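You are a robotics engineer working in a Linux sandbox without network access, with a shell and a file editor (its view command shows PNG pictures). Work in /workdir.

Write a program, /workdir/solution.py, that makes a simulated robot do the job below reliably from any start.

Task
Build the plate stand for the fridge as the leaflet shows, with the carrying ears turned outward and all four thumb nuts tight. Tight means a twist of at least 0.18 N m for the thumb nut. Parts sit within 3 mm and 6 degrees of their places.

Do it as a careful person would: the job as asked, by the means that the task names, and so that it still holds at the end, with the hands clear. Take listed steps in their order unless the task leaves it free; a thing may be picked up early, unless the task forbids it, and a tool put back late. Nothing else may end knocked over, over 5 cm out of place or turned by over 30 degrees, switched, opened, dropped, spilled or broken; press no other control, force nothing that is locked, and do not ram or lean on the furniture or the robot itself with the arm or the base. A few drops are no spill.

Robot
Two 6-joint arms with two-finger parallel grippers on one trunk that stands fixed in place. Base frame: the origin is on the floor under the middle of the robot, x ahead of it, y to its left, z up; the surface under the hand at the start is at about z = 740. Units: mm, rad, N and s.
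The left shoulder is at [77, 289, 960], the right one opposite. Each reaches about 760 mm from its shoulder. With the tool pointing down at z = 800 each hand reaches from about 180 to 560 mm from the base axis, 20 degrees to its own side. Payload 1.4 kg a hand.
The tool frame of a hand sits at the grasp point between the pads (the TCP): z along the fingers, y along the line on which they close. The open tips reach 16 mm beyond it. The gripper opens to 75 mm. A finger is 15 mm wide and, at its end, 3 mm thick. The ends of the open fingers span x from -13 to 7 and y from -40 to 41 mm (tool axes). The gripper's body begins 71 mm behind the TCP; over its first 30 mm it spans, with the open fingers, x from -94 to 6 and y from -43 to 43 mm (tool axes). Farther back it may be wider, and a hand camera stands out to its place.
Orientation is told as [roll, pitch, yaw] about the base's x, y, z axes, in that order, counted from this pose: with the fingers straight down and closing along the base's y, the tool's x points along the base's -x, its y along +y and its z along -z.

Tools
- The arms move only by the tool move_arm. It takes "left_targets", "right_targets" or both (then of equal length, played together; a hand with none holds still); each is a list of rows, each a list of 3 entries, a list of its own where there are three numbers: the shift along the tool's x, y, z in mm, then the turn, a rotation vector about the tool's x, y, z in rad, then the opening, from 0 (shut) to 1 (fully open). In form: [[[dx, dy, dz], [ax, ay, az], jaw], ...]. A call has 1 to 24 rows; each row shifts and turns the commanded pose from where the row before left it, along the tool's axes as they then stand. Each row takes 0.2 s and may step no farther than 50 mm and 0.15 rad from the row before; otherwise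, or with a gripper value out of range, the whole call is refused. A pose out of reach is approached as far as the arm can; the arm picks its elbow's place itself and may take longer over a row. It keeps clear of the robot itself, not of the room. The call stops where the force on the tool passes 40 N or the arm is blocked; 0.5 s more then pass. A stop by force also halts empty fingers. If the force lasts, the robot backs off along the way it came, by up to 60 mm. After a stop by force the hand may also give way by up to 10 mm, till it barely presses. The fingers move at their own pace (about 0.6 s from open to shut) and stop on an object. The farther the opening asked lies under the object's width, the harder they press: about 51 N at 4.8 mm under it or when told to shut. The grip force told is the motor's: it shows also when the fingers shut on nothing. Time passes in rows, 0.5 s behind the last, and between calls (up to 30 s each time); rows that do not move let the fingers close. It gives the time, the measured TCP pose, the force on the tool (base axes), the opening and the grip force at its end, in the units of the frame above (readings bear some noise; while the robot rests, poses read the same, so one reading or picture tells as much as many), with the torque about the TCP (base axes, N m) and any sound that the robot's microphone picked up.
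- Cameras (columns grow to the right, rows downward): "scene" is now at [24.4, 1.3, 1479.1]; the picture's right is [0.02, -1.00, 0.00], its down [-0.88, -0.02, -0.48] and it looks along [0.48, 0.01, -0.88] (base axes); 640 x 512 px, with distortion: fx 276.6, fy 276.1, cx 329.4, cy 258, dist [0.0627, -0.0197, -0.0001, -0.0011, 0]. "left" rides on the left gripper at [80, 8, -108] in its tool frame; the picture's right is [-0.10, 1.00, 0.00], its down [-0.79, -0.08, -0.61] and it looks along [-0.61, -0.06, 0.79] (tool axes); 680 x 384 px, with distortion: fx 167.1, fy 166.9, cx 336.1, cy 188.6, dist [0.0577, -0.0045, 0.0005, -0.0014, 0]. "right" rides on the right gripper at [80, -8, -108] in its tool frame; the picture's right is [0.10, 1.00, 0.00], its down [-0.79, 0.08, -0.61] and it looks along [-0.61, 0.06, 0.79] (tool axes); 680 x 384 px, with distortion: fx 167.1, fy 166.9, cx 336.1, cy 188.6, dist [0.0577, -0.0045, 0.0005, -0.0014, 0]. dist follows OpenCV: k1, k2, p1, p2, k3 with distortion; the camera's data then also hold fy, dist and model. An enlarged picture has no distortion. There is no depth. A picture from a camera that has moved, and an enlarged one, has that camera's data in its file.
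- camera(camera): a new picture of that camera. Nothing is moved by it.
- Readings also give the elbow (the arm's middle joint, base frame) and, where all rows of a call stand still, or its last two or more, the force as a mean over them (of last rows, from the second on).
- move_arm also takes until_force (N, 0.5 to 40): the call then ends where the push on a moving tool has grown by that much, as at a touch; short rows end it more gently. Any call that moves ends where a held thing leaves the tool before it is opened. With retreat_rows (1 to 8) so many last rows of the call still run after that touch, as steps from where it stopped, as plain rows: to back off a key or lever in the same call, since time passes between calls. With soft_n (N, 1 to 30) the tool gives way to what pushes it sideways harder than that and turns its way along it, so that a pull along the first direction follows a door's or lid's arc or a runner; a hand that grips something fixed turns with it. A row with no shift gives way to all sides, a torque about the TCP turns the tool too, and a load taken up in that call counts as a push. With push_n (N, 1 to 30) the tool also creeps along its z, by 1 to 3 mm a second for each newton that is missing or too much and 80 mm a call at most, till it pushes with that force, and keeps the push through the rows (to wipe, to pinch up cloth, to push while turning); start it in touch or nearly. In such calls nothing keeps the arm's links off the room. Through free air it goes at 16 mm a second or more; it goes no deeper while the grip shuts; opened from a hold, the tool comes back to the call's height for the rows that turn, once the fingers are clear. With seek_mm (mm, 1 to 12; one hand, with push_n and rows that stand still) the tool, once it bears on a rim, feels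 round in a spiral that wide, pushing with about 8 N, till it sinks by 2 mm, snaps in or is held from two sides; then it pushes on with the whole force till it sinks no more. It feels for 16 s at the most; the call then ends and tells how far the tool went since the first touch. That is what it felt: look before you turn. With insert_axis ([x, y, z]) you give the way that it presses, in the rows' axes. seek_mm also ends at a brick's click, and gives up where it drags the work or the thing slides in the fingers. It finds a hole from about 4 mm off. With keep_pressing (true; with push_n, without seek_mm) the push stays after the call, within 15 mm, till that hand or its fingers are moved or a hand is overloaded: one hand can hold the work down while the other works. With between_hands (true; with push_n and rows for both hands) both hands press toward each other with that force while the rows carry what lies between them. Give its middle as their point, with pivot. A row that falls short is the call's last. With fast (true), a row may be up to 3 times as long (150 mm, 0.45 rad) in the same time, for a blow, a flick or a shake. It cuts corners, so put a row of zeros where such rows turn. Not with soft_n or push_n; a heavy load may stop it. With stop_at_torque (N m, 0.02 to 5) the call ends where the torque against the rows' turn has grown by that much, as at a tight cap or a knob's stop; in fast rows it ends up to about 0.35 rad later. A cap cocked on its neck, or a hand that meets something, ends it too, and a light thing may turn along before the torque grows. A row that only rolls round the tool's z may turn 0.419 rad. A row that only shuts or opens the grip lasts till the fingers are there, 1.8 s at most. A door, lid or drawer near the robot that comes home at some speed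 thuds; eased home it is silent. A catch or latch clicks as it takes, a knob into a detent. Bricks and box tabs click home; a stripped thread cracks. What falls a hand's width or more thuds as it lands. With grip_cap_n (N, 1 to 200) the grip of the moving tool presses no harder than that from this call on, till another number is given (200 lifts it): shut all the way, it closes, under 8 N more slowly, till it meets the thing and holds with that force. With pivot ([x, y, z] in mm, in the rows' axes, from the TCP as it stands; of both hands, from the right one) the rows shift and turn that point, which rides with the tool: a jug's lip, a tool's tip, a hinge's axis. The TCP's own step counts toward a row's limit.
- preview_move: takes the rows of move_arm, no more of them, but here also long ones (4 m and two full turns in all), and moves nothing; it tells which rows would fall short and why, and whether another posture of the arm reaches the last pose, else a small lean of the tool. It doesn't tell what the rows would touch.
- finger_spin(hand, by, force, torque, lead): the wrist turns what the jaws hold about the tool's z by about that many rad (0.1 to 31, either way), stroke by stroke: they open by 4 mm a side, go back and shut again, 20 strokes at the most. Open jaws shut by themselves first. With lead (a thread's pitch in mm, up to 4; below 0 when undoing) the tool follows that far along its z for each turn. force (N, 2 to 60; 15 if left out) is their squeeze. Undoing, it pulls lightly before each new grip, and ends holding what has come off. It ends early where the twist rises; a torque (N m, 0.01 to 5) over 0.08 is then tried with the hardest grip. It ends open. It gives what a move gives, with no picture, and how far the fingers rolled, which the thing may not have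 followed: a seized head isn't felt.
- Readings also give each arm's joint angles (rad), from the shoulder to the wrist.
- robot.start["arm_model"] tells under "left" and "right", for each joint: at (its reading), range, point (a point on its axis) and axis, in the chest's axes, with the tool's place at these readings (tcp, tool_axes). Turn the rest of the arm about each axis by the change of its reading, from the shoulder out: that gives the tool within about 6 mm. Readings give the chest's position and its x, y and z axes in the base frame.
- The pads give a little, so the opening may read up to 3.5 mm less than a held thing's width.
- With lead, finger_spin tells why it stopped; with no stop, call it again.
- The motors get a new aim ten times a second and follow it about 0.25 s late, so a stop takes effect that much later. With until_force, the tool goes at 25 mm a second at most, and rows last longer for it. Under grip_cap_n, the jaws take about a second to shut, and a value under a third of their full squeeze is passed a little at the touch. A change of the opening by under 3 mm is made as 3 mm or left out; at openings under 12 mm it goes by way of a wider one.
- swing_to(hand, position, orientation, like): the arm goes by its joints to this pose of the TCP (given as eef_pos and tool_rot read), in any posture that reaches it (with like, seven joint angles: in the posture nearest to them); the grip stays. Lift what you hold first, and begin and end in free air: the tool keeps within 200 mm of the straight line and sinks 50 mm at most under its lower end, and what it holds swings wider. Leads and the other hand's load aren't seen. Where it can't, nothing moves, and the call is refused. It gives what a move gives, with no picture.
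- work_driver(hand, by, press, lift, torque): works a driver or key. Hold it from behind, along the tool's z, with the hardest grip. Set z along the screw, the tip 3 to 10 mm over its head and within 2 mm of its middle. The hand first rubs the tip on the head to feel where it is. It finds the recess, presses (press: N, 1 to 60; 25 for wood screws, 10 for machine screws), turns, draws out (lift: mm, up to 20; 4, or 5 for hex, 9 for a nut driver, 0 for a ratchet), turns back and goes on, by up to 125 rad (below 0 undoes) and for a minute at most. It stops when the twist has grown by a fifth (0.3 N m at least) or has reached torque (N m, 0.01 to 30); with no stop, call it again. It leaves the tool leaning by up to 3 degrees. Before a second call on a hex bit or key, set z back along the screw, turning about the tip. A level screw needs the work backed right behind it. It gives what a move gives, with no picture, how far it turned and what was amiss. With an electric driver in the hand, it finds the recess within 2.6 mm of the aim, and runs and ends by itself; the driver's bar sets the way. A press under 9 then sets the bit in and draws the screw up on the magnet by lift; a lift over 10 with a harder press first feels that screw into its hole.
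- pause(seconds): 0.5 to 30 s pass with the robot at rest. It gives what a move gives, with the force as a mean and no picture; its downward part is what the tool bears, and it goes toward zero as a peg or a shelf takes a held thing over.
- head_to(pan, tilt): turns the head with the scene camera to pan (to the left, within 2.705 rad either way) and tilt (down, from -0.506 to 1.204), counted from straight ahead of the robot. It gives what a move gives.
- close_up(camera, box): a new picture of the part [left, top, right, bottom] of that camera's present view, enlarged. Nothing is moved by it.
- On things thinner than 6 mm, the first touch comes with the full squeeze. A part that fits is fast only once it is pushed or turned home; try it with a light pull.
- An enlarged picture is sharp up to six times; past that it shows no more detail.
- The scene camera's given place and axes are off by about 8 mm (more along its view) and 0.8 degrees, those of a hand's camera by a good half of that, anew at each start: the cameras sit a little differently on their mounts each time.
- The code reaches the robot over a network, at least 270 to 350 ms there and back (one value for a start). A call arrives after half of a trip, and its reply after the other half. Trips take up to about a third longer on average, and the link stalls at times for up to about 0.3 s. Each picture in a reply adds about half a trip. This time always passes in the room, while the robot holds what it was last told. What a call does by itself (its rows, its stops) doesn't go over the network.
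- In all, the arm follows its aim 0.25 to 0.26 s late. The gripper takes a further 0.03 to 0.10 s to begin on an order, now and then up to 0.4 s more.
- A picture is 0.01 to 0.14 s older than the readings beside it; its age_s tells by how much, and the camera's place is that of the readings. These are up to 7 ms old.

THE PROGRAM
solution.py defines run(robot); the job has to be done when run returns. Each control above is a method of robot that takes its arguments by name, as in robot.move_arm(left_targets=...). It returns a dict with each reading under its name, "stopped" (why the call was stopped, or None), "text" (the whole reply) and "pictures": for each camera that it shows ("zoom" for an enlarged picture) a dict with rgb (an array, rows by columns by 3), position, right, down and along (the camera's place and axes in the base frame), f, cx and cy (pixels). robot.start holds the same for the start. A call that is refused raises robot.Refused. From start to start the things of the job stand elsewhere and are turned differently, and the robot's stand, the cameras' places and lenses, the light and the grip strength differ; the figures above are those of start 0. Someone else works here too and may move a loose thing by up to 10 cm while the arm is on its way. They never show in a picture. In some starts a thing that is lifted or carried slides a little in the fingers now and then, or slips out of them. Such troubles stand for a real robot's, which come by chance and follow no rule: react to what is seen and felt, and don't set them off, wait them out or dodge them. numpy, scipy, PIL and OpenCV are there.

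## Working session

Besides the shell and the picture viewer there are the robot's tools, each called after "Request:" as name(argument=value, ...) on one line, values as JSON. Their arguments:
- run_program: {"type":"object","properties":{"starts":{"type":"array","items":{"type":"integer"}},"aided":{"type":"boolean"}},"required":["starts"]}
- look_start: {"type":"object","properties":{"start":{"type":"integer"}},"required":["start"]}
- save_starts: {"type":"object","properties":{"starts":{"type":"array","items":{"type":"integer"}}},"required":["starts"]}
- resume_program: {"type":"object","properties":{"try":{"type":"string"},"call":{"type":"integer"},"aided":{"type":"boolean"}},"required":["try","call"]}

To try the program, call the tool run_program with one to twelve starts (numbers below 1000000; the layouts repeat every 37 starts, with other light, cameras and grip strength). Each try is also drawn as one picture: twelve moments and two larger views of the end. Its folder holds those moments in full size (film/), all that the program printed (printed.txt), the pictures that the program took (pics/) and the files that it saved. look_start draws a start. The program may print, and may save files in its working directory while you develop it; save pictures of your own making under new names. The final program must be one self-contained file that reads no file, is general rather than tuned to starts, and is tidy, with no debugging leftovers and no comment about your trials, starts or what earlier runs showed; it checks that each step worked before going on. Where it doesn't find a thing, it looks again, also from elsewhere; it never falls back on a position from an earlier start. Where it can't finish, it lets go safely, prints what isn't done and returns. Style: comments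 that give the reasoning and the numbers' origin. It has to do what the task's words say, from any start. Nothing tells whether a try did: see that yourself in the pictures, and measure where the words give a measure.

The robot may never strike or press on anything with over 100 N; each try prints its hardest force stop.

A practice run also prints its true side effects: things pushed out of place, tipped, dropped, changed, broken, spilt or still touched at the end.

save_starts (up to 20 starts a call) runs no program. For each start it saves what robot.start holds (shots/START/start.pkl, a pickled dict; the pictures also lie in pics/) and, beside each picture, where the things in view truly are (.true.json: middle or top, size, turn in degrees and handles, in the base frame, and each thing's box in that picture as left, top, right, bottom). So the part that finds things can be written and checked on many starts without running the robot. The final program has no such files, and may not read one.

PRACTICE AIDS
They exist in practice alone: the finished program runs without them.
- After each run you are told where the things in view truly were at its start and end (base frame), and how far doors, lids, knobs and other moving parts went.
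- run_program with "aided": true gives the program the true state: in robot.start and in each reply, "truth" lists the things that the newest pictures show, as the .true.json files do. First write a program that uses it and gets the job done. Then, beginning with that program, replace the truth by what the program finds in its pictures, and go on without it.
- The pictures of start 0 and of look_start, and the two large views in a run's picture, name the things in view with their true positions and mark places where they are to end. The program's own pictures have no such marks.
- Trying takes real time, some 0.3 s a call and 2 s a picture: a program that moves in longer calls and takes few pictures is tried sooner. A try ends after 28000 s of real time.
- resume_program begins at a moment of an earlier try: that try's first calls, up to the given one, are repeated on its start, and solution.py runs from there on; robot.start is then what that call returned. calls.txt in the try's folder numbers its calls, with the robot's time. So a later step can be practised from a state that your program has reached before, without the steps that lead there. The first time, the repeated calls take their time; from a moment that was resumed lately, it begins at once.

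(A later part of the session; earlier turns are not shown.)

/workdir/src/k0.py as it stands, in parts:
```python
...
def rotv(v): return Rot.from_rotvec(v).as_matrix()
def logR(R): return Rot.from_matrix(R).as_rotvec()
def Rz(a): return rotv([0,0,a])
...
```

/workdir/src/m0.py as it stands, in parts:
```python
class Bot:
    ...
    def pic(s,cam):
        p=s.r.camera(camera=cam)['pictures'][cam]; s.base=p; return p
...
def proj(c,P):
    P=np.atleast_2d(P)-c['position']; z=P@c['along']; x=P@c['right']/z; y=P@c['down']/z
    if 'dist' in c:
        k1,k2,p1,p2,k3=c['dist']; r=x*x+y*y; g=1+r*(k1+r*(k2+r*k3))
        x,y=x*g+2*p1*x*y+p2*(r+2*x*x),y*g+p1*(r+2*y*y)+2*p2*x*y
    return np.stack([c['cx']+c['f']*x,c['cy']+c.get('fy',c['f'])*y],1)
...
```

```bash
cd /workdir; grep -n -A72 '^right aim' runs/005_start0/printed.txt | cut -d- -f2- | cut -c1-52 | awk 'NR<=49'; grep aim runs/005_*/printed.txt; python3 - <<'EOF'
import pickle,cv2,numpy as np
L=pickle.load(open('runs/005_start0/log.pkl','rb'))
ims=[l[2]['rgb'] for l in L if l[0]=='rightjaw']+[l[2]['rgb'] for l in L if l[0]=='rightfull']
cv2.imwrite('tmp/a.png',np.vstack([np.hstack(ims[i:i+2]) for i in (0,2,4)])[...,::-1])
ims=[l[2]['rgb'] for l in L if l[0]=='right'][:6]
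cv2.imwrite('tmp/b.png',np.vstack([np.hstack(ims[i:i+2]) for i in (0,2,4)])[...,::-1])
EOF
```

```text
139. 1000.] got [ 298.2 -140.   995. ]
0 1 [ 0.4 -0.7  0.4] [-0.12  0.02  0.08] [-1.9, -0.9
0 1 [ 0.5 -0.7  0.2] [-0.12  0.02  0.08] [-1.5, -1.3
0 1 [ 1.6 -1.1 -0.4] [-0.28  0.15 -0.01] [-1.7, -0.6
0 1 [ 3.6 -1.5  0.4] [-0.23 -0.01  0.05] [-1.6, 0.4,
0 1 [ 4.1 -1.9 -0.5] [-0.28  0.15  0.05] [-1.7, -0.6
0 1 [ 5.2 -1.8 -1.1] [-0.42  0.23  0.01] [-1.9, -0.6
0 -1 [ 4.9 -1.3 -0.9] [-0.42  0.23  0.07] [-0.9, -0.
0 -1 [ 5.1 -1.6 -0.8] [-0.31  0.26  0.05] [0.4, -0.3
0 -1 [ 4.8 -0.8 -0.8] [-0.42  0.23  0.07] [-0.8, -0.
0 -1 [ 4.8 -0.9 -0.8] [-0.31  0.26  0.1 ] [0.3, 0.6,
0 -1 [ 4.6 -0.6 -0.7] [-0.26  0.28  0.24] [0.3, -0.9
0 -1 [ 4.3 -0.3 -0.7] [-0.26  0.28  0.24] [2.0, 1.6,
0 -1 [ 3.7 -0.4 -0.9] [-0.26  0.28  0.24] [1.4, 0.3,
0 -1 [ 2.8 -1.3 -2. ] [-0.47  0.39  0.18] [1.8, 1.6,
0 -1 [ 1.3  0.  -1.3] [-0.31  0.26  0.33] [1.8, -0.3
0 -1 [ 1.2  0.  -1.3] [-0.35  0.37  0.33] [1.6, 1.1,
0 -1 [-0.1 -0.1 -1. ] [-0.21  0.29  0.37] [3.0, 1.7,
0 -1 [-1.1  0.1 -1.1] [-0.21  0.29  0.37] [0.7, 0.8,
0 1 [-1.2  0.1 -1.1] [-0.21  0.29  0.37] [2.1, 0.8, 
0 1 [-1.2  0.1 -1.2] [-0.21  0.29  0.37] [1.4, 0.6, 
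0 1 [-1.  -0.4 -1.2] [-0.23  0.35  0.25] [0.4, 0.1, 
0 1 [-0.7 -0.6 -1.3] [-0.24  0.4   0.14] [0.2, 0.3, 
0 1 [-0.4 -1.  -1.2] [-0.24  0.4   0.14] [-0.6, 0.0,
0 1 [-0.2 -1.  -0.9] [-0.24  0.4   0.08] [-0.9, -0.4
1 1 [-0.5 -0.2 -0.8] [-0.21  0.29  0.14] [-0.5, -0.6
1 1 [-0.4 -0.1 -0.7] [-0.21  0.29  0.25] [-1.9, -0.7
1 1 [-0.1  0.5 -0.4] [-0.07  0.22  0.29] [-0.2, -0.5
1 1 [ 0.5  1.3 -0.1] [-0.04  0.11  0.29] [-0.7, -1.0
1 1 [ 0.4  1.7 -0.2] [-0.04  0.11  0.29] [-1.1, -1.8
1 1 [ 0.1  3.2 -0.5] [0.03 0.25 0.32] [-1.3, -1.0, -
1 -1 [ 0.2  3.3 -0.4] [0.03 0.25 0.32] [-1.1, -1.9, 
1 -1 [ 0.3  3.1 -0.4] [0.03 0.25 0.32] [-1.0, -0.3, 
1 -1 [0.6 2.6 0.1] [-0.02  0.23  0.19] [-0.7, 0.2, -
1 -1 [0.7 2.3 0.1] [-0.02  0.23  0.19] [0.5, -0.1, 0
1 -1 [0.8 2.  0. ] [-0.02  0.23  0.13] [-0.4, 0.3, 0
1 -1 [ 1.4  1.4 -0.1] [-0.02  0.23  0.13] [1.2, 0.6,
1 -1 [ 1.5  0.4 -0.2] [-0.07  0.22  0.11] [-0.4, 0.2
1 -1 [ 2.3 -0.8 -0.1] [-0.07  0.22  0.11] [1.0, 0.4,
1 -1 [ 2.8 -1.3  0. ] [-0.17  0.18  0.08] [1.3, 1.2,
1 -1 [ 3.2 -3.  -0.6] [-0.31  0.26  0.05] [0.8, 2.2,
1 -1 [ 3.2 -3.3 -0.3] [-0.31  0.26  0.05] [1.2, 1.5,
1 -1 [ 3.4 -4.9 -0.3] [-0.31  0.26  0.05] [1.1, 1.3,
1 1 [ 3.4 -4.9 -0.3] [-0.31  0.26  0.05] [0.7, 0.5, 
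1 1 [ 2.8 -4.2 -0.2] [-0.31  0.26  0.16] [0.7, 1.2, 
1 1 [ 2.6 -3.9 -0.2] [-0.31  0.26  0.22] [0.2, 0.8, 
1 1 [ 2.5 -3.8 -0.2] [-0.31  0.26  0.22] [1.1, 0.0, 
1 1 [ 2.6 -3.5 -0.2] [-0.31  0.26  0.22] [0.3, -1.2,
1 1 [ 1.9 -2.3 -0.3] [-0.21  0.29  0.37] [-0.2, -0.1
runs/005_start0/printed.txt:left aim [ 297.   61. 1000.] got [300.6  59.4 998.4]
runs/005_start0/printed.txt:right aim [ 297. -139. 1000.] got [ 298.2 -140.   995. ]
runs/005_start37/printed.txt:left aim [ 297.   61. 1000.] got [302.6  59.8 997.2]
runs/005_start37/printed.txt:right aim [ 297. -139. 1000.] got [ 296.3 -138.6  995.5]
runs/005_start9/printed.txt:left aim [ 300.   61. 1000.] got [304.1  59.3 996.5]
runs/005_start9/printed.txt:right aim [ 300. -139. 1000.] got [ 300.  -140.3  999.3]
```

View /workdir/tmp/a.png

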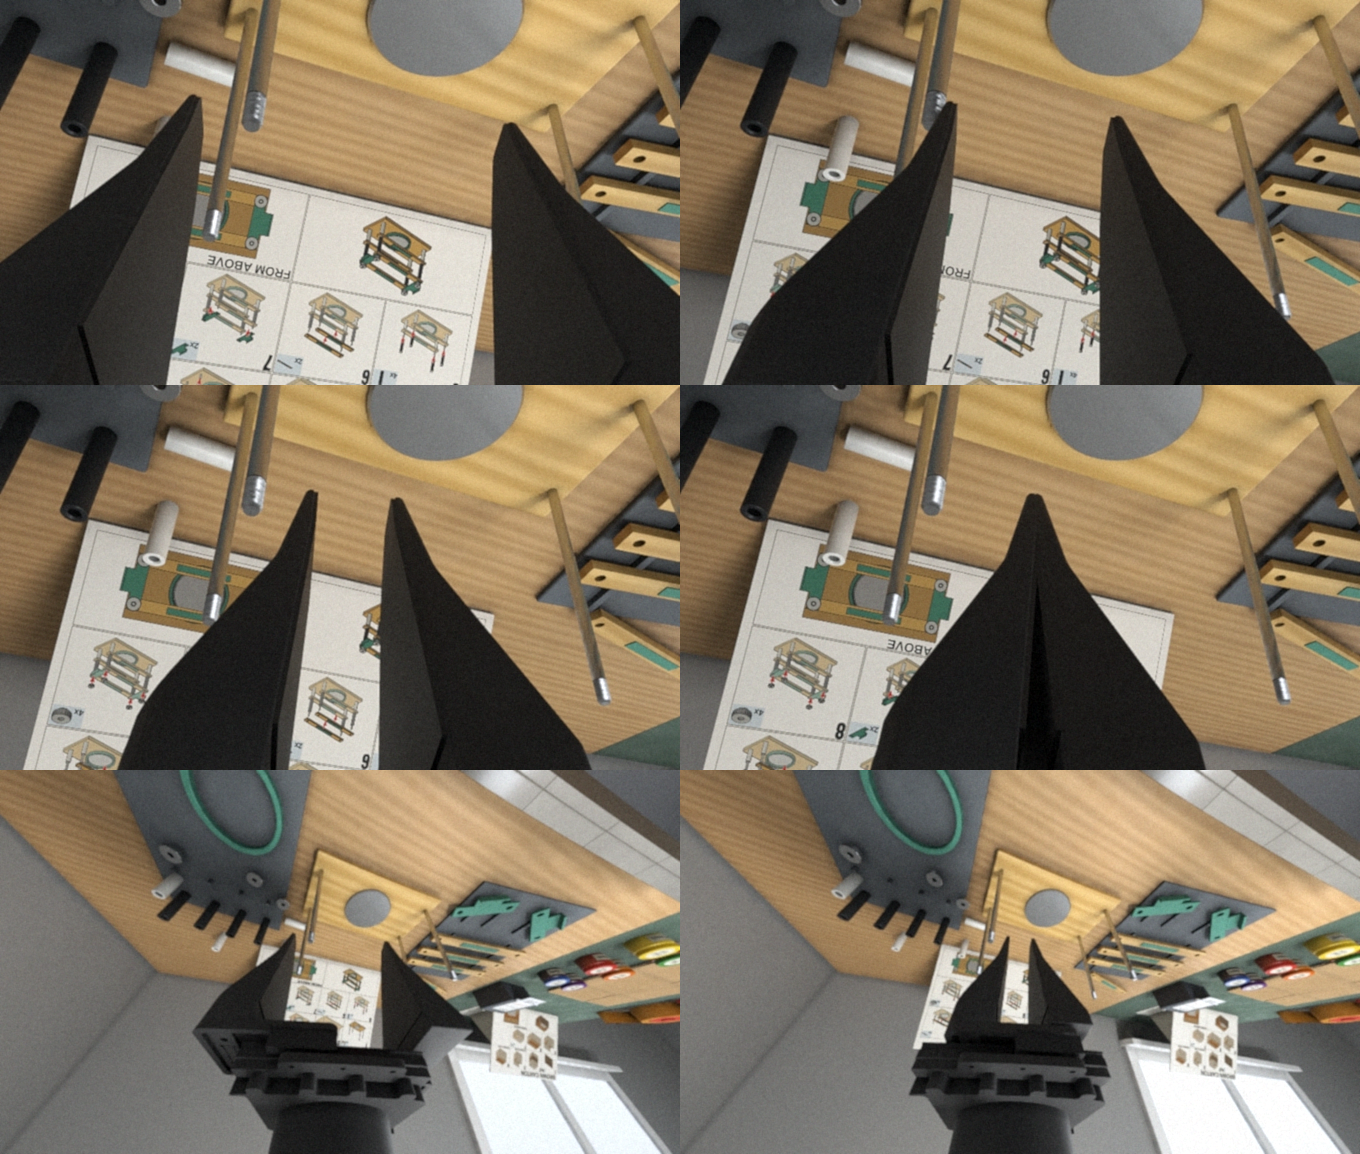

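View /workdir/tmp/b.png

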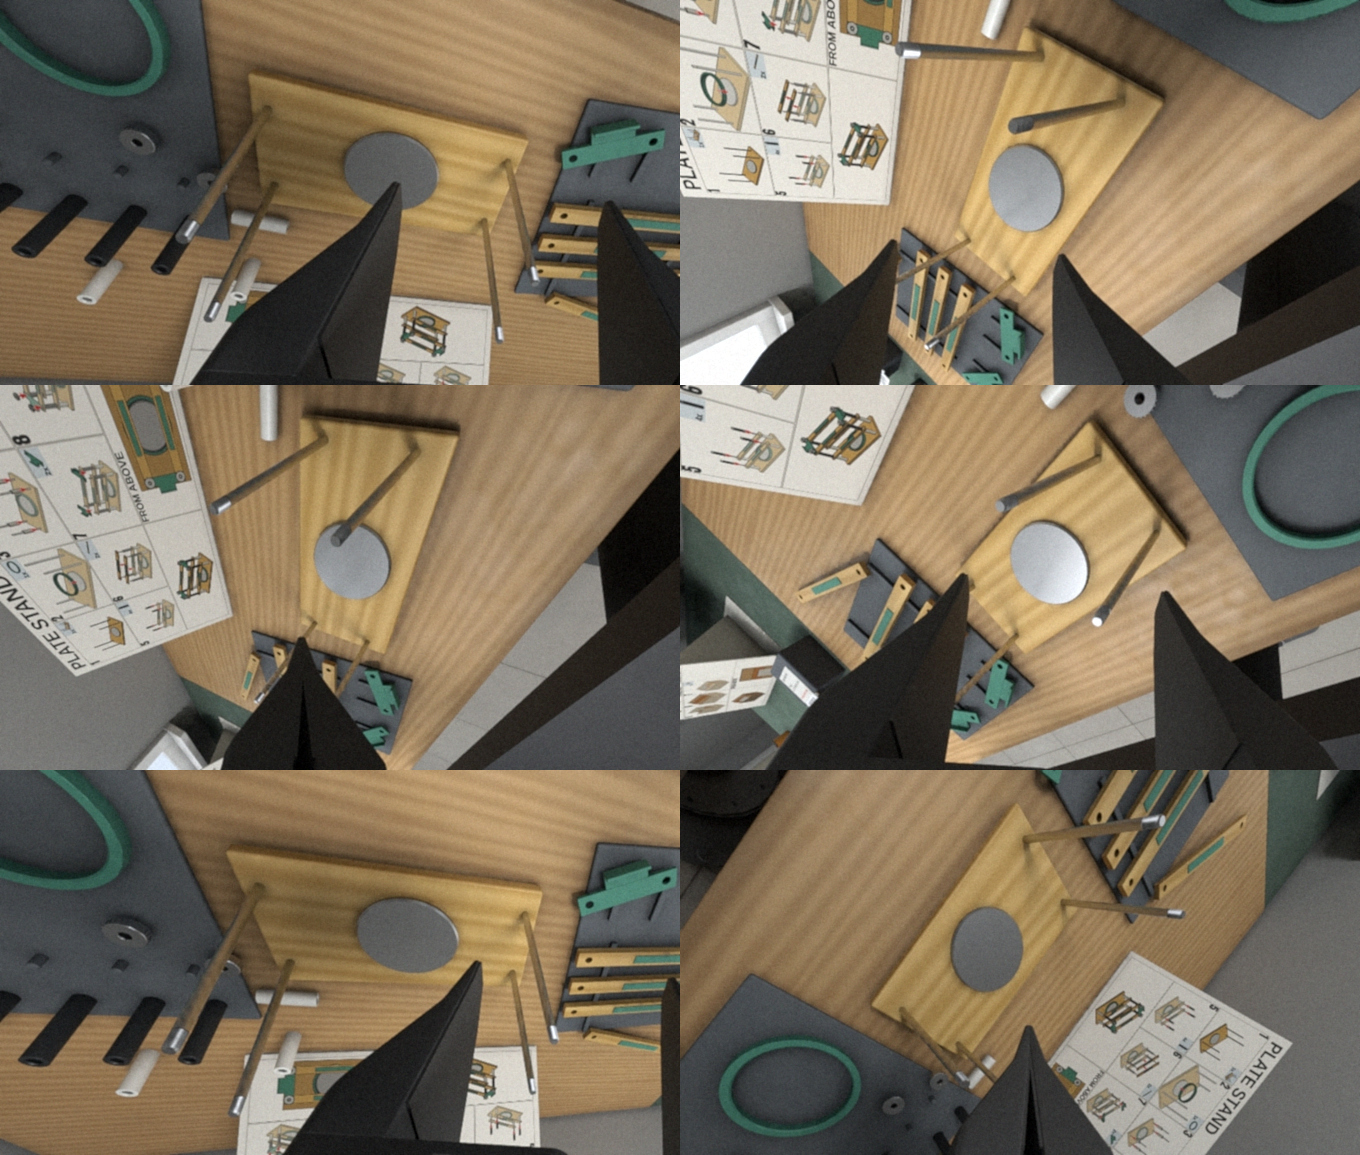

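```bash
cd /workdir; cat > src/v0.py <<'EOF'
def unit(v): 
    v=np.asarray(v,float); return v/np.linalg.norm(v,axis=-1,keepdims=True)
def frame(R=np.eye(3),p=(0,0,0)):
    T=np.eye(4);T[:3,:3]=R;T[:3,3]=p;return T
def inv(T): return frame(T[:3,:3].T,-T[:3,:3].T@T[:3,3])
def put(T,P): return np.asarray(P,float)@T[:3,:3].T+T[:3,3]
def twist(x): return frame(rotv(x[3:]),x[:3])
def camT(c):
    u,_,v=np.linalg.svd(np.stack([c['right'],c['down'],c['along']],1)); return frame(u@v,c['position'])
class Box:
    def __init__(s,lo,hi,holes=(),tag='',skip=False):
        s.lo,s.hi=np.array(lo,float),np.array(hi,float); s.holes=holes; s.tag=tag
    def edges(s,eye,step):
        out=[]
        for a in range(3):
            b,c=(a+1)%3,(a+2)%3; n=max(1,int((s.hi[a]-s.lo[a])/step)); t=s.lo[a]+(np.arange(n)+.5)/n*(s.hi[a]-s.lo[a])
            for sb in(-1,1):
                for sc in(-1,1):
                    vb=s.hi[b] if sb>0 else s.lo[b]; vc=s.hi[c] if sc>0 else s.lo[c]
                    fb,fc=(eye[b]-vb)*sb>0,(eye[c]-vc)*sc>0
                    if not(fb or fc): continue
                    P=np.zeros((n,3));P[:,a]=t;P[:,b]=vb;P[:,c]=vc
                    O=np.zeros((n,3));O[:,b]=sb;O[:,c]=sc
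                    out.append((P,np.tile(np.eye(3)[a],(n,1)),O,np.full(n,fb!=fc)))
        for x,y,r in s.holes:
            z=s.hi[2] if eye[2]>s.hi[2] else s.lo[2]
            P,T,O=circle((x,y,z),r,step/2); out.append((P,T,-O,np.ones(len(P),bool)))
        return out
    def hides(s,eye,P,grow):
        D=P-eye; D=np.where(abs(D)<1e-9,1e-9,D); a=(s.lo-grow-eye)/D; b=(s.hi+grow-eye)/D
        t0=np.minimum(a,b).max(1); t1=np.maximum(a,b).min(1)
        return (t0<t1)&(t0<1)&(t1>0)
def circle(c,r,step):
    n=max(12,int(2*np.pi*r/step)); a=np.arange(n)*2*np.pi/n
    O=np.stack([np.cos(a),np.sin(a),0*a],1)
    return np.array(c)+r*O,np.stack([-O[:,1],O[:,0],0*a],1),O
class Tube:
    def __init__(s,x,y,z0,z1,r,bore=0,tag='',foot=True):
        s.c=np.array([x,y],float);s.z0,s.z1,s.r,s.bore,s.tag,s.foot=z0,z1,r,bore,tag,foot
    def edges(s,eye,step):
        out=[]; d=eye[:2]-s.c; L=np.hypot(*d)
        if L>s.r:
            n=max(1,int((s.z1-s.z0)/step)); z=s.z0+(np.arange(n)+.5)/n*(s.z1-s.z0)
            for sg in(-1,1):
                a=np.arctan2(d[1],d[0])+sg*np.arccos(s.r/L); o=np.array([np.cos(a),np.sin(a),0])
                P=np.column_stack([np.tile(s.c+s.r*o[:2],(n,1)),z])
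                out.append((P,np.tile([0,0,1.],(n,1)),np.tile(o,(n,1)),np.ones(n,bool)))
        for z,sg in((s.z0,-1),(s.z1,1)):
            if sg<0 and not s.foot: continue
            P,T,O=circle((*s.c,z),s.r,min(step,s.r/3)); cap=(eye[2]-z)*sg>0; side=((eye-P)*O).sum(1)>0
            k=side|cap; out.append((P[k],T[k],(O+[0,0,sg])[k],(side!=cap)[k]))
            if s.bore and cap:
                P,T,O=circle((*s.c,z),s.bore,min(step,s.bore/3)); out.append((P,T,-O,np.zeros(len(P),bool)))
        return out
    def hides(s,eye,P,grow):
        D=P-eye; e=eye[:2]-s.c; A=(D[:,:2]**2).sum(1)+1e-12; B=D[:,:2]@e
        def span(r):
            h=B*B-A*(e@e-r*r); w=np.sqrt(np.maximum(h,0)); return (-B-w)/A,(-B+w)/A
        dz=np.where(abs(D[:,2])<1e-9,1e-9,D[:,2]); a=(s.z0-grow-eye[2])/dz; b=(s.z1+grow-eye[2])/dz
        t0,t1=span(s.r+grow); t0=np.maximum(np.maximum(t0,np.minimum(a,b)),0); t1=np.minimum(np.minimum(t1,np.maximum(a,b)),1)
        hit=t0<t1
        if s.bore:
            u0,u1=span(s.bore-grow); hit&=~((u0<=t0)&(u1>=t1))
        return hit
def outline(body,eye,step):
    E=[(*e,np.full(len(e[0]),i)) for i,b in enumerate(body) for e in b.edges(eye,step)]
    P,T,O,S,I=[np.concatenate(x) for x in zip(*E)]
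    k=np.ones(len(P),bool)
    for b in body: k&=~b.hides(eye,P,-0.15)
    return P[k],T[k],O[k],S[k],I[k]
MIX=np.array([[.33,.34,.33],[1.6,-1.6,0],[.6,.6,-1.2]],np.float32)
class View:
    def __init__(s,pic):
        s.rgb=pic['rgb']; s.f,s.c=pic['f'],np.array([pic['cx'],pic['cy']]); s.T=camT(pic)
        s.img=cv2.GaussianBlur(s.rgb.astype(np.float32),(0,0),0.8)@MIX.T
        s.h,s.w=s.rgb.shape[:2]; s.mask=np.ones((s.h,s.w),bool)
    def pix(s,Q): return s.c+s.f*Q[:,:2]/Q[:,2:]
    def samples(s,body,X,gap=6):
        eye=inv(X)[:3,3]; step=gap*np.linalg.norm(eye)/s.f
        P,T,O,S,I=outline(body,eye,step); Q=put(X,P); k=Q[:,2]>20
        P,T,O,S,I,Q=P[k],T[k],O[k],S[k],I[k],Q[k]
        u=s.pix(Q); t=unit(s.pix(Q+.01*T@X[:3,:3].T)-u); n=np.stack([t[:,1],-t[:,0]],1)
        n*=np.where(((s.pix(Q+.01*O@X[:3,:3].T)-u)*n).sum(1)<0,-1,1)[:,None]
        k=(u>3).all(1)&(u<[s.w-4,s.h-4]).all(1)
        k[k]=s.mask[u[k,1].astype(int),u[k,0].astype(int)]
        return P[k],u[k],n[k],S[k],I[k]
    def profiles(s,u,n,w,img=None):
        img=s.img if img is None else img
        d=np.arange(-w-1,w+2); t=np.stack([-n[:,1],n[:,0]],1); acc=0
        for a in(-2,0,2):
            G=(u[:,None]+d[None,:,None]*n[:,None]+a*t[:,None]).astype(np.float32)
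            acc=acc+cv2.remap(img,G[...,0],G[...,1],cv2.INTER_LINEAR,borderMode=cv2.BORDER_REPLICATE)
        return (acc[:,2:]-acc[:,:-2])/6
    def seek(s,u,n,w):
        g=np.linalg.norm(s.profiles(u,n,w+1),axis=2); d=np.arange(-w,w+1)
        m=g[:,1:-1]; peak=(m>=g[:,:-2])&(m>g[:,2:])
        j=(np.sqrt(m)*peak*np.exp(-.5*(d/(.8*w))**2)).argmax(1); i=np.arange(len(u))
        a,b,c=g[i,j],g[i,j+1],g[i,j+2]; ok=peak[i,j]
        off=d[j]+np.where(ok,.5*(a-c)/np.minimum(a-2*b+c,-1e-6),0)
        return off,ok*np.clip((b-1.5)/5,0,1)
    def jac(s,X,P,n):
        Q=put(X,P); z=Q[:,2:]; a=s.f/z*np.column_stack([n,-(n*Q[:,:2]/z).sum(1)]); a=a@X[:3,:3]
        return np.hstack([a,np.cross(P,a)])
    def fit(s,body,X,widths=(10,7,5,3,3,2,2),sig=(20,20,20,.1,.1,.1)):
        X0=X; W=np.diag(1/np.array(sig)**2)
        for w in widths:
            P,u,n,S,I=s.samples(body,X); off,c=s.seek(u,n,w); J=s.jac(X,P,n); x=np.zeros(6)
            D=inv(X0)@X; x0=np.r_[D[:3,3],logR(D[:3,:3])]
            for sc in(.6*w,.4*w,.25*w,.2*w):
                r=off-J@x; wt=c/(1+(r/sc)**2)**2/sc**2
                H=J.T@(J*wt[:,None])+W; x=np.linalg.solve(H,J.T@(wt*off)-W@x0)
            X=X@twist(x)
        r=off-J@x
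        return X,dict(P=P,u=u,n=n,r=r,c=c,I=I,S=S,H=H,good=np.mean((abs(r)<.8)*(c>.2)))
    def coarse(s,body,X,reach,rolls=(0,)):
        best=(-1,X); b=cv2.GaussianBlur(s.img,(0,0),1.2)
        gx,gy=cv2.Sobel(b,-1,1,0,scale=1/8),cv2.Sobel(b,-1,0,1,scale=1/8)
        A=np.arange(8)*np.pi/8
        M=np.stack([np.linalg.norm(gx*np.cos(a)+gy*np.sin(a),axis=2) for a in A]); M=np.sqrt(np.minimum(M,12))*s.mask
        M=np.maximum(M-M.mean(0)*.7,0); M=np.stack([cv2.GaussianBlur(m.astype(np.float32),(0,0),1.5) for m in M])
        M=np.pad(M,((0,0),(reach,reach),(reach,reach)))
        for a in rolls:
            Y=frame(rotv(a*unit(X[:3,3])))@X; P,u,n,S,I=s.samples(body,Y)
            k=np.round(np.arctan2(n[:,1],n[:,0])/(np.pi/8)).astype(int)%8; acc=0
            for (x,y),j in zip(np.round(u).astype(int),k): acc=acc+M[j,y:y+2*reach+1,x:x+2*reach+1]
            y,x=np.unravel_index(acc.argmax(),acc.shape); sc=acc[y,x]/len(u)
            if sc>best[0]:
                m=u.mean(0); r0=unit([*(m-s.c),s.f]); r1=unit([*(m+[x-reach,y-reach]-s.c),s.f])
                best=(sc,frame(rotv(np.cross(r0,r1)))@Y)
        return best[1]
def draw(v,info,scale=1):
    im=cv2.resize(v.rgb,None,fx=scale,fy=scale,interpolation=cv2.INTER_CUBIC)[...,::-1].copy()
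    for u,r,c in zip(info['u'],info['r'],info['c']):
        cv2.circle(im,tuple(np.round((u+.5)*scale-.5).astype(int)),1,(0,255,0) if abs(r)<.8 and c>.2 else (0,0,255),-1)
    return im
EOF
cat > t_base.py <<'EOF'
for f in('k0','m0','v0'): exec(open(f'src/{f}.py').read())
np.set_printoptions(precision=2,suppress=True,linewidth=150)
def stand(g):
    a,b,th,r,R,hb,top,L,Wd=g
    return [Box((-L,-Wd,0),(L,Wd,th)),Tube(0,0,th,th+hb,R)]+[Tube(x*a,y*b,th,top,r,foot=False) for x in(1,-1) for y in(1,-1)]
def fingermask(v):
    dark=cv2.GaussianBlur(v.rgb.max(2),(0,0),1.5)<62
    n,lab=cv2.connectedComponents(dark.astype(np.uint8)); ids=set(lab[-1])-{0}
    v.mask=cv2.dilate(np.isin(lab,list(ids)).astype(np.uint8),np.ones((9,9)))==0
g=np.array([120,44,12,4,50,4,192,135,75.])
if __name__=='__main__':
  L=pickle.load(open('runs/005_start0/log.pkl','rb'))
  B=frame(Rz(-np.pi/2),(407,-39,740)); ims=[]
  for l in L[:1]+L[1:6]:
    v=View(l[2]); 
    if l[0]!='scene': fingermask(v)
    X=inv(v.T)@B; X=v.coarse(stand(g),X,50,np.radians([-4,-2,0,2,4]))
    X,info=v.fit(stand(g),X); D=inv(v.T)@B@inv(X); print(l[0],info['good'],D[:3,3],np.degrees(logR(D[:3,:3])))
    ims.append(draw(v,info)[:384+128*0 if l[0]!='scene' else 512]); 
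  ims[0]=cv2.resize(ims[0],(680,384))
  cv2.imwrite('tmp/a.png',np.vstack([np.hstack(ims[i:i+2]) for i in (0,2,4)]))
EOF
python3 t_base.py
```

```text
scene 0.590042372881356 [ -3.2  -13.44  -4.27] [-1.04  0.46 -0.34]
left 0.6914600550964187 [11.   -5.37  4.43] [3.79 0.29 1.21]
left 0.6098360655737705 [ 3.52 11.68  9.65] [ 4.91 -0.89 -0.29]
left 0.4939467312348668 [4.83 0.68 3.96] [ 3.38 -1.12 -0.73]
left 0.6036745406824147 [10.01 -4.87  6.43] [3.23 1.41 0.76]
left 0.6303939962476548 [2.7  5.39 7.13] [2.65 2.87 1.84]
```

View /workdir/tmp/a.png

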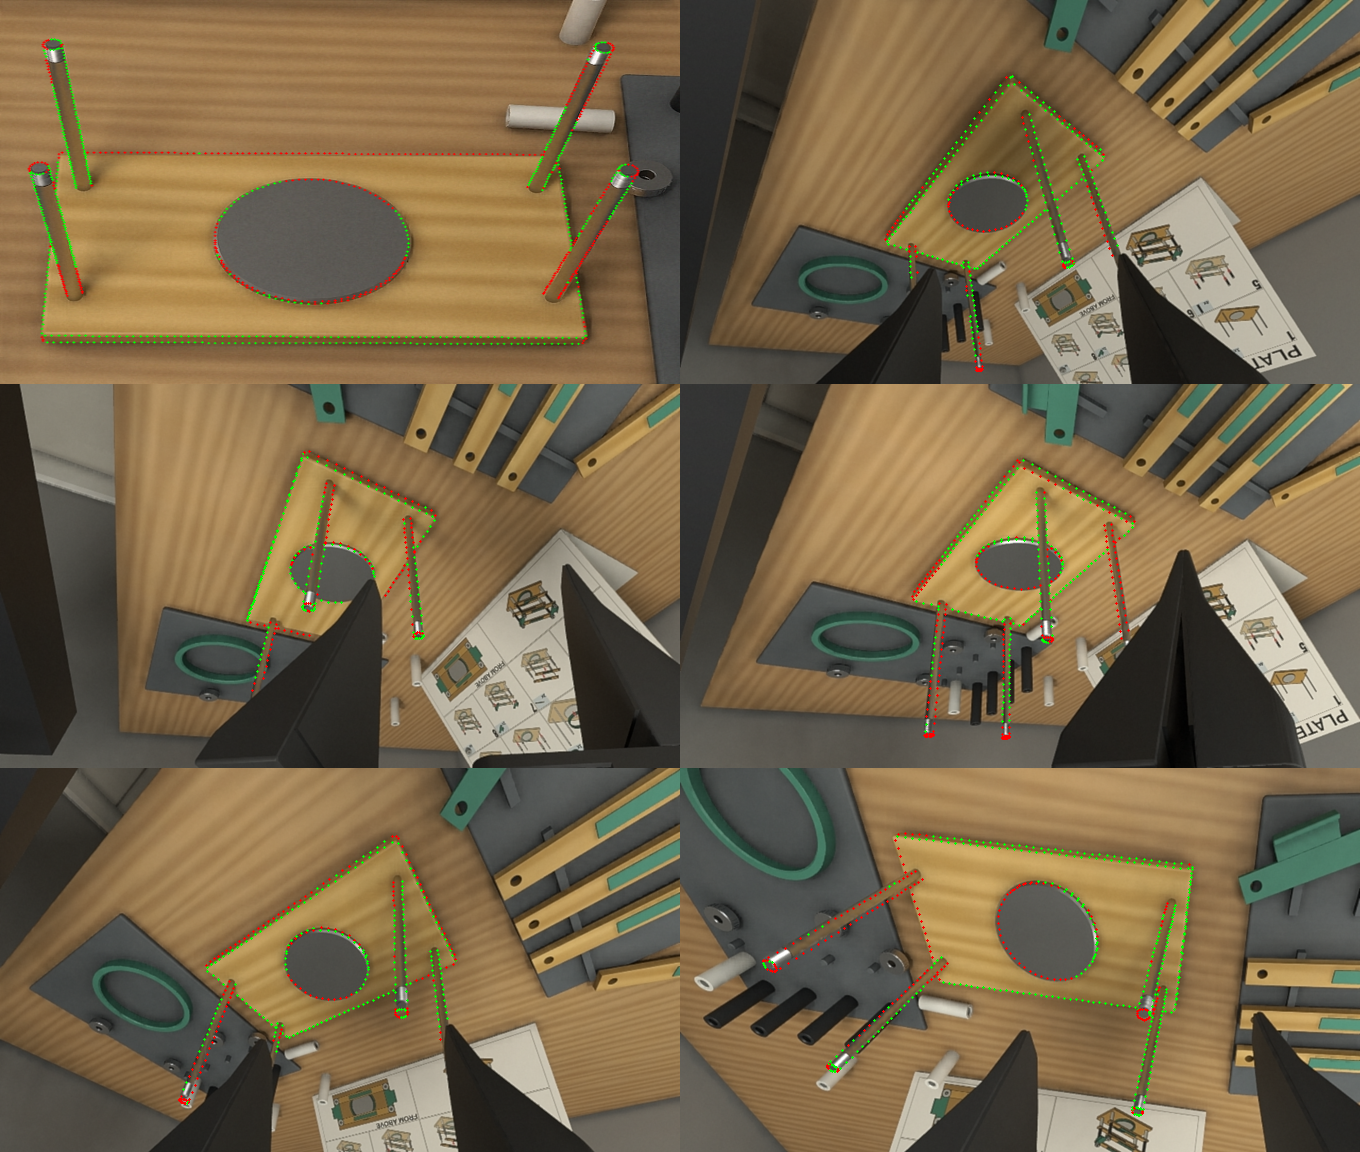

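```bash
cd /workdir; cat > bundle.py <<'EOF'
from scipy.spatial import cKDTree
def dimjac(v,make,g,X,info,free):
    cols=[]
    for k in free:
        g2=g.copy(); g2[k]+=0.2
        P,u,n,S,I=v.samples(make(g2),X,gap=1.5); col=np.zeros(len(info['u']))
        for i in set(info['I']):
            a=info['I']==i; b=I==i
            if not b.any(): continue
            d,j=cKDTree(np.hstack([P[b],3*n[b]])).query(np.hstack([info['P'][a],3*info['n'][a]]))
            col[a]=np.where(d<2,((u[b][j]-info['u'][a])*n[b][j]).sum(1)/0.2,0)
        cols.append(col)
    return np.stack(cols,1)
def bundle(views,Xs,make,g,free,iters=4,widths=(4,3,2),sig=(20,20,20,.1,.1,.1)):
    for it in range(iters):
        H=np.eye(len(free))*1.;b=np.zeros(len(free));good=[]
        for k,v in enumerate(views):
            Xs[k],info=v.fit(make(g),Xs[k],widths,sig); Xs[k],info=v.fit(make(g),Xs[k],(3,),sig)
            P,u,n,S,I=v.samples(make(g),Xs[k]); off,c=v.seek(u,n,3); info=dict(P=P,u=u,n=n,I=I)
            J=v.jac(Xs[k],P,n); D=dimjac(v,make,g,Xs[k],info,free); w=c/(1+(off/1.2)**2)**2
            A=J.T@(J*w[:,None])+np.diag(1/np.array(sig)**2); Bm=J.T@(D*w[:,None])
            H+=D.T@(D*w[:,None])-Bm.T@np.linalg.solve(A,Bm); b+=D.T@(w*off)-Bm.T@np.linalg.solve(A,J.T@(w*off)); good.append(np.mean((abs(off)<.8)*(c>.2)))
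        g=g.copy(); g[free]+=1.3*np.linalg.solve(H,b); print(g,np.mean(good).round(3))
    return g
EOF
cat > t_base2.py <<'EOF'
exec(open('t_base.py').read().split("if __name__")[0]); exec(open('bundle.py').read())
def stand(g):
    a,b,th,r,R,hb,top,L,Wd,rt,ht=g
    return [Box((-L,-Wd,0),(L,Wd,th)),Tube(0,0,th,th+hb,R)]+[Tube(x*a,y*b,th,top-ht,r,foot=False) for x in(1,-1) for y in(1,-1)]+[Tube(x*a,y*b,top-ht,top,rt,foot=False) for x in(1,-1) for y in(1,-1)]
g=np.array([120,44,12,4,50,4,191,135,75.,3.2,3])
L=pickle.load(open('runs/005_start0/log.pkl','rb'))
B=frame(Rz(-np.pi/2),(407,-39,740)); views=[];Xs=[]
for l in L:
    if l[0] not in('scene','left','right'): continue
    v=View(l[2])
    if l[0]!='scene': fingermask(v)
    X=inv(v.T)@B; X=v.coarse(stand(g),X,50,np.radians([-4,-2,0,2,4]))
    X,info=v.fit(stand(g),X); views.append(v);Xs.append(X)
g=bundle(views[::2],Xs[::2],stand,g,[0,1,2,3,4,5,6,8,9,10],6)
crops=[]
for v,X in zip(views,Xs):
    for x in(1,-1):
        for y in(1,-1):
            Q=put(X,[[x*120,y*44,184]]);u=v.pix(Q)[0].astype(int)
            if 30<u[0]<v.w-30 and 30<u[1]<v.h-30 and v.mask[u[1],u[0]]: crops.append((v.f/Q[0,2],v.rgb[u[1]-30:u[1]+30,u[0]-30:u[0]+30]))
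crops.sort(key=lambda c:-c[0]); print([round(c[0],1) for c in crops[:12]])
cv2.imwrite('tmp/a.png',cv2.resize(np.vstack([np.hstack([c[1] for c in crops[i:i+6]]) for i in(0,6)]),None,fx=4,fy=4,interpolation=cv2.INTER_CUBIC)[...,::-1])
EOF
time python3 t_base2.py
```

```text
[120.29  44.61  11.22   3.9   50.42   4.75 188.66 135.    74.76   3.31   2.78] 0.586
[120.41  44.95  11.08   3.91  50.62   5.05 187.8  135.    74.74   3.34   2.6 ] 0.729
[120.42  45.06  11.06   3.92  50.71   5.14 187.59 135.    74.74   3.39   2.59] 0.76
[120.41  45.08  11.06   3.92  50.73   5.16 187.58 135.    74.73   3.44   2.65] 0.765
[120.41  45.09  11.06   3.92  50.74   5.15 187.56 135.    74.73   3.47   2.72] 0.763
[120.4   45.09  11.04   3.92  50.75   5.15 187.53 135.    74.73   3.49   2.77] 0.764
[np.float64(2.3), np.float64(2.3), np.float64(2.3), np.float64(2.1), np.float64(2.1), np.float64(1.9), np.float64(1.8), np.float64(1.8), np.float64(1.8), np.float64(1.7), np.float64(1.7), np.float64(1.7)]
real	0m20.289s
user	0m17.485s
sys	0m3.010s
```

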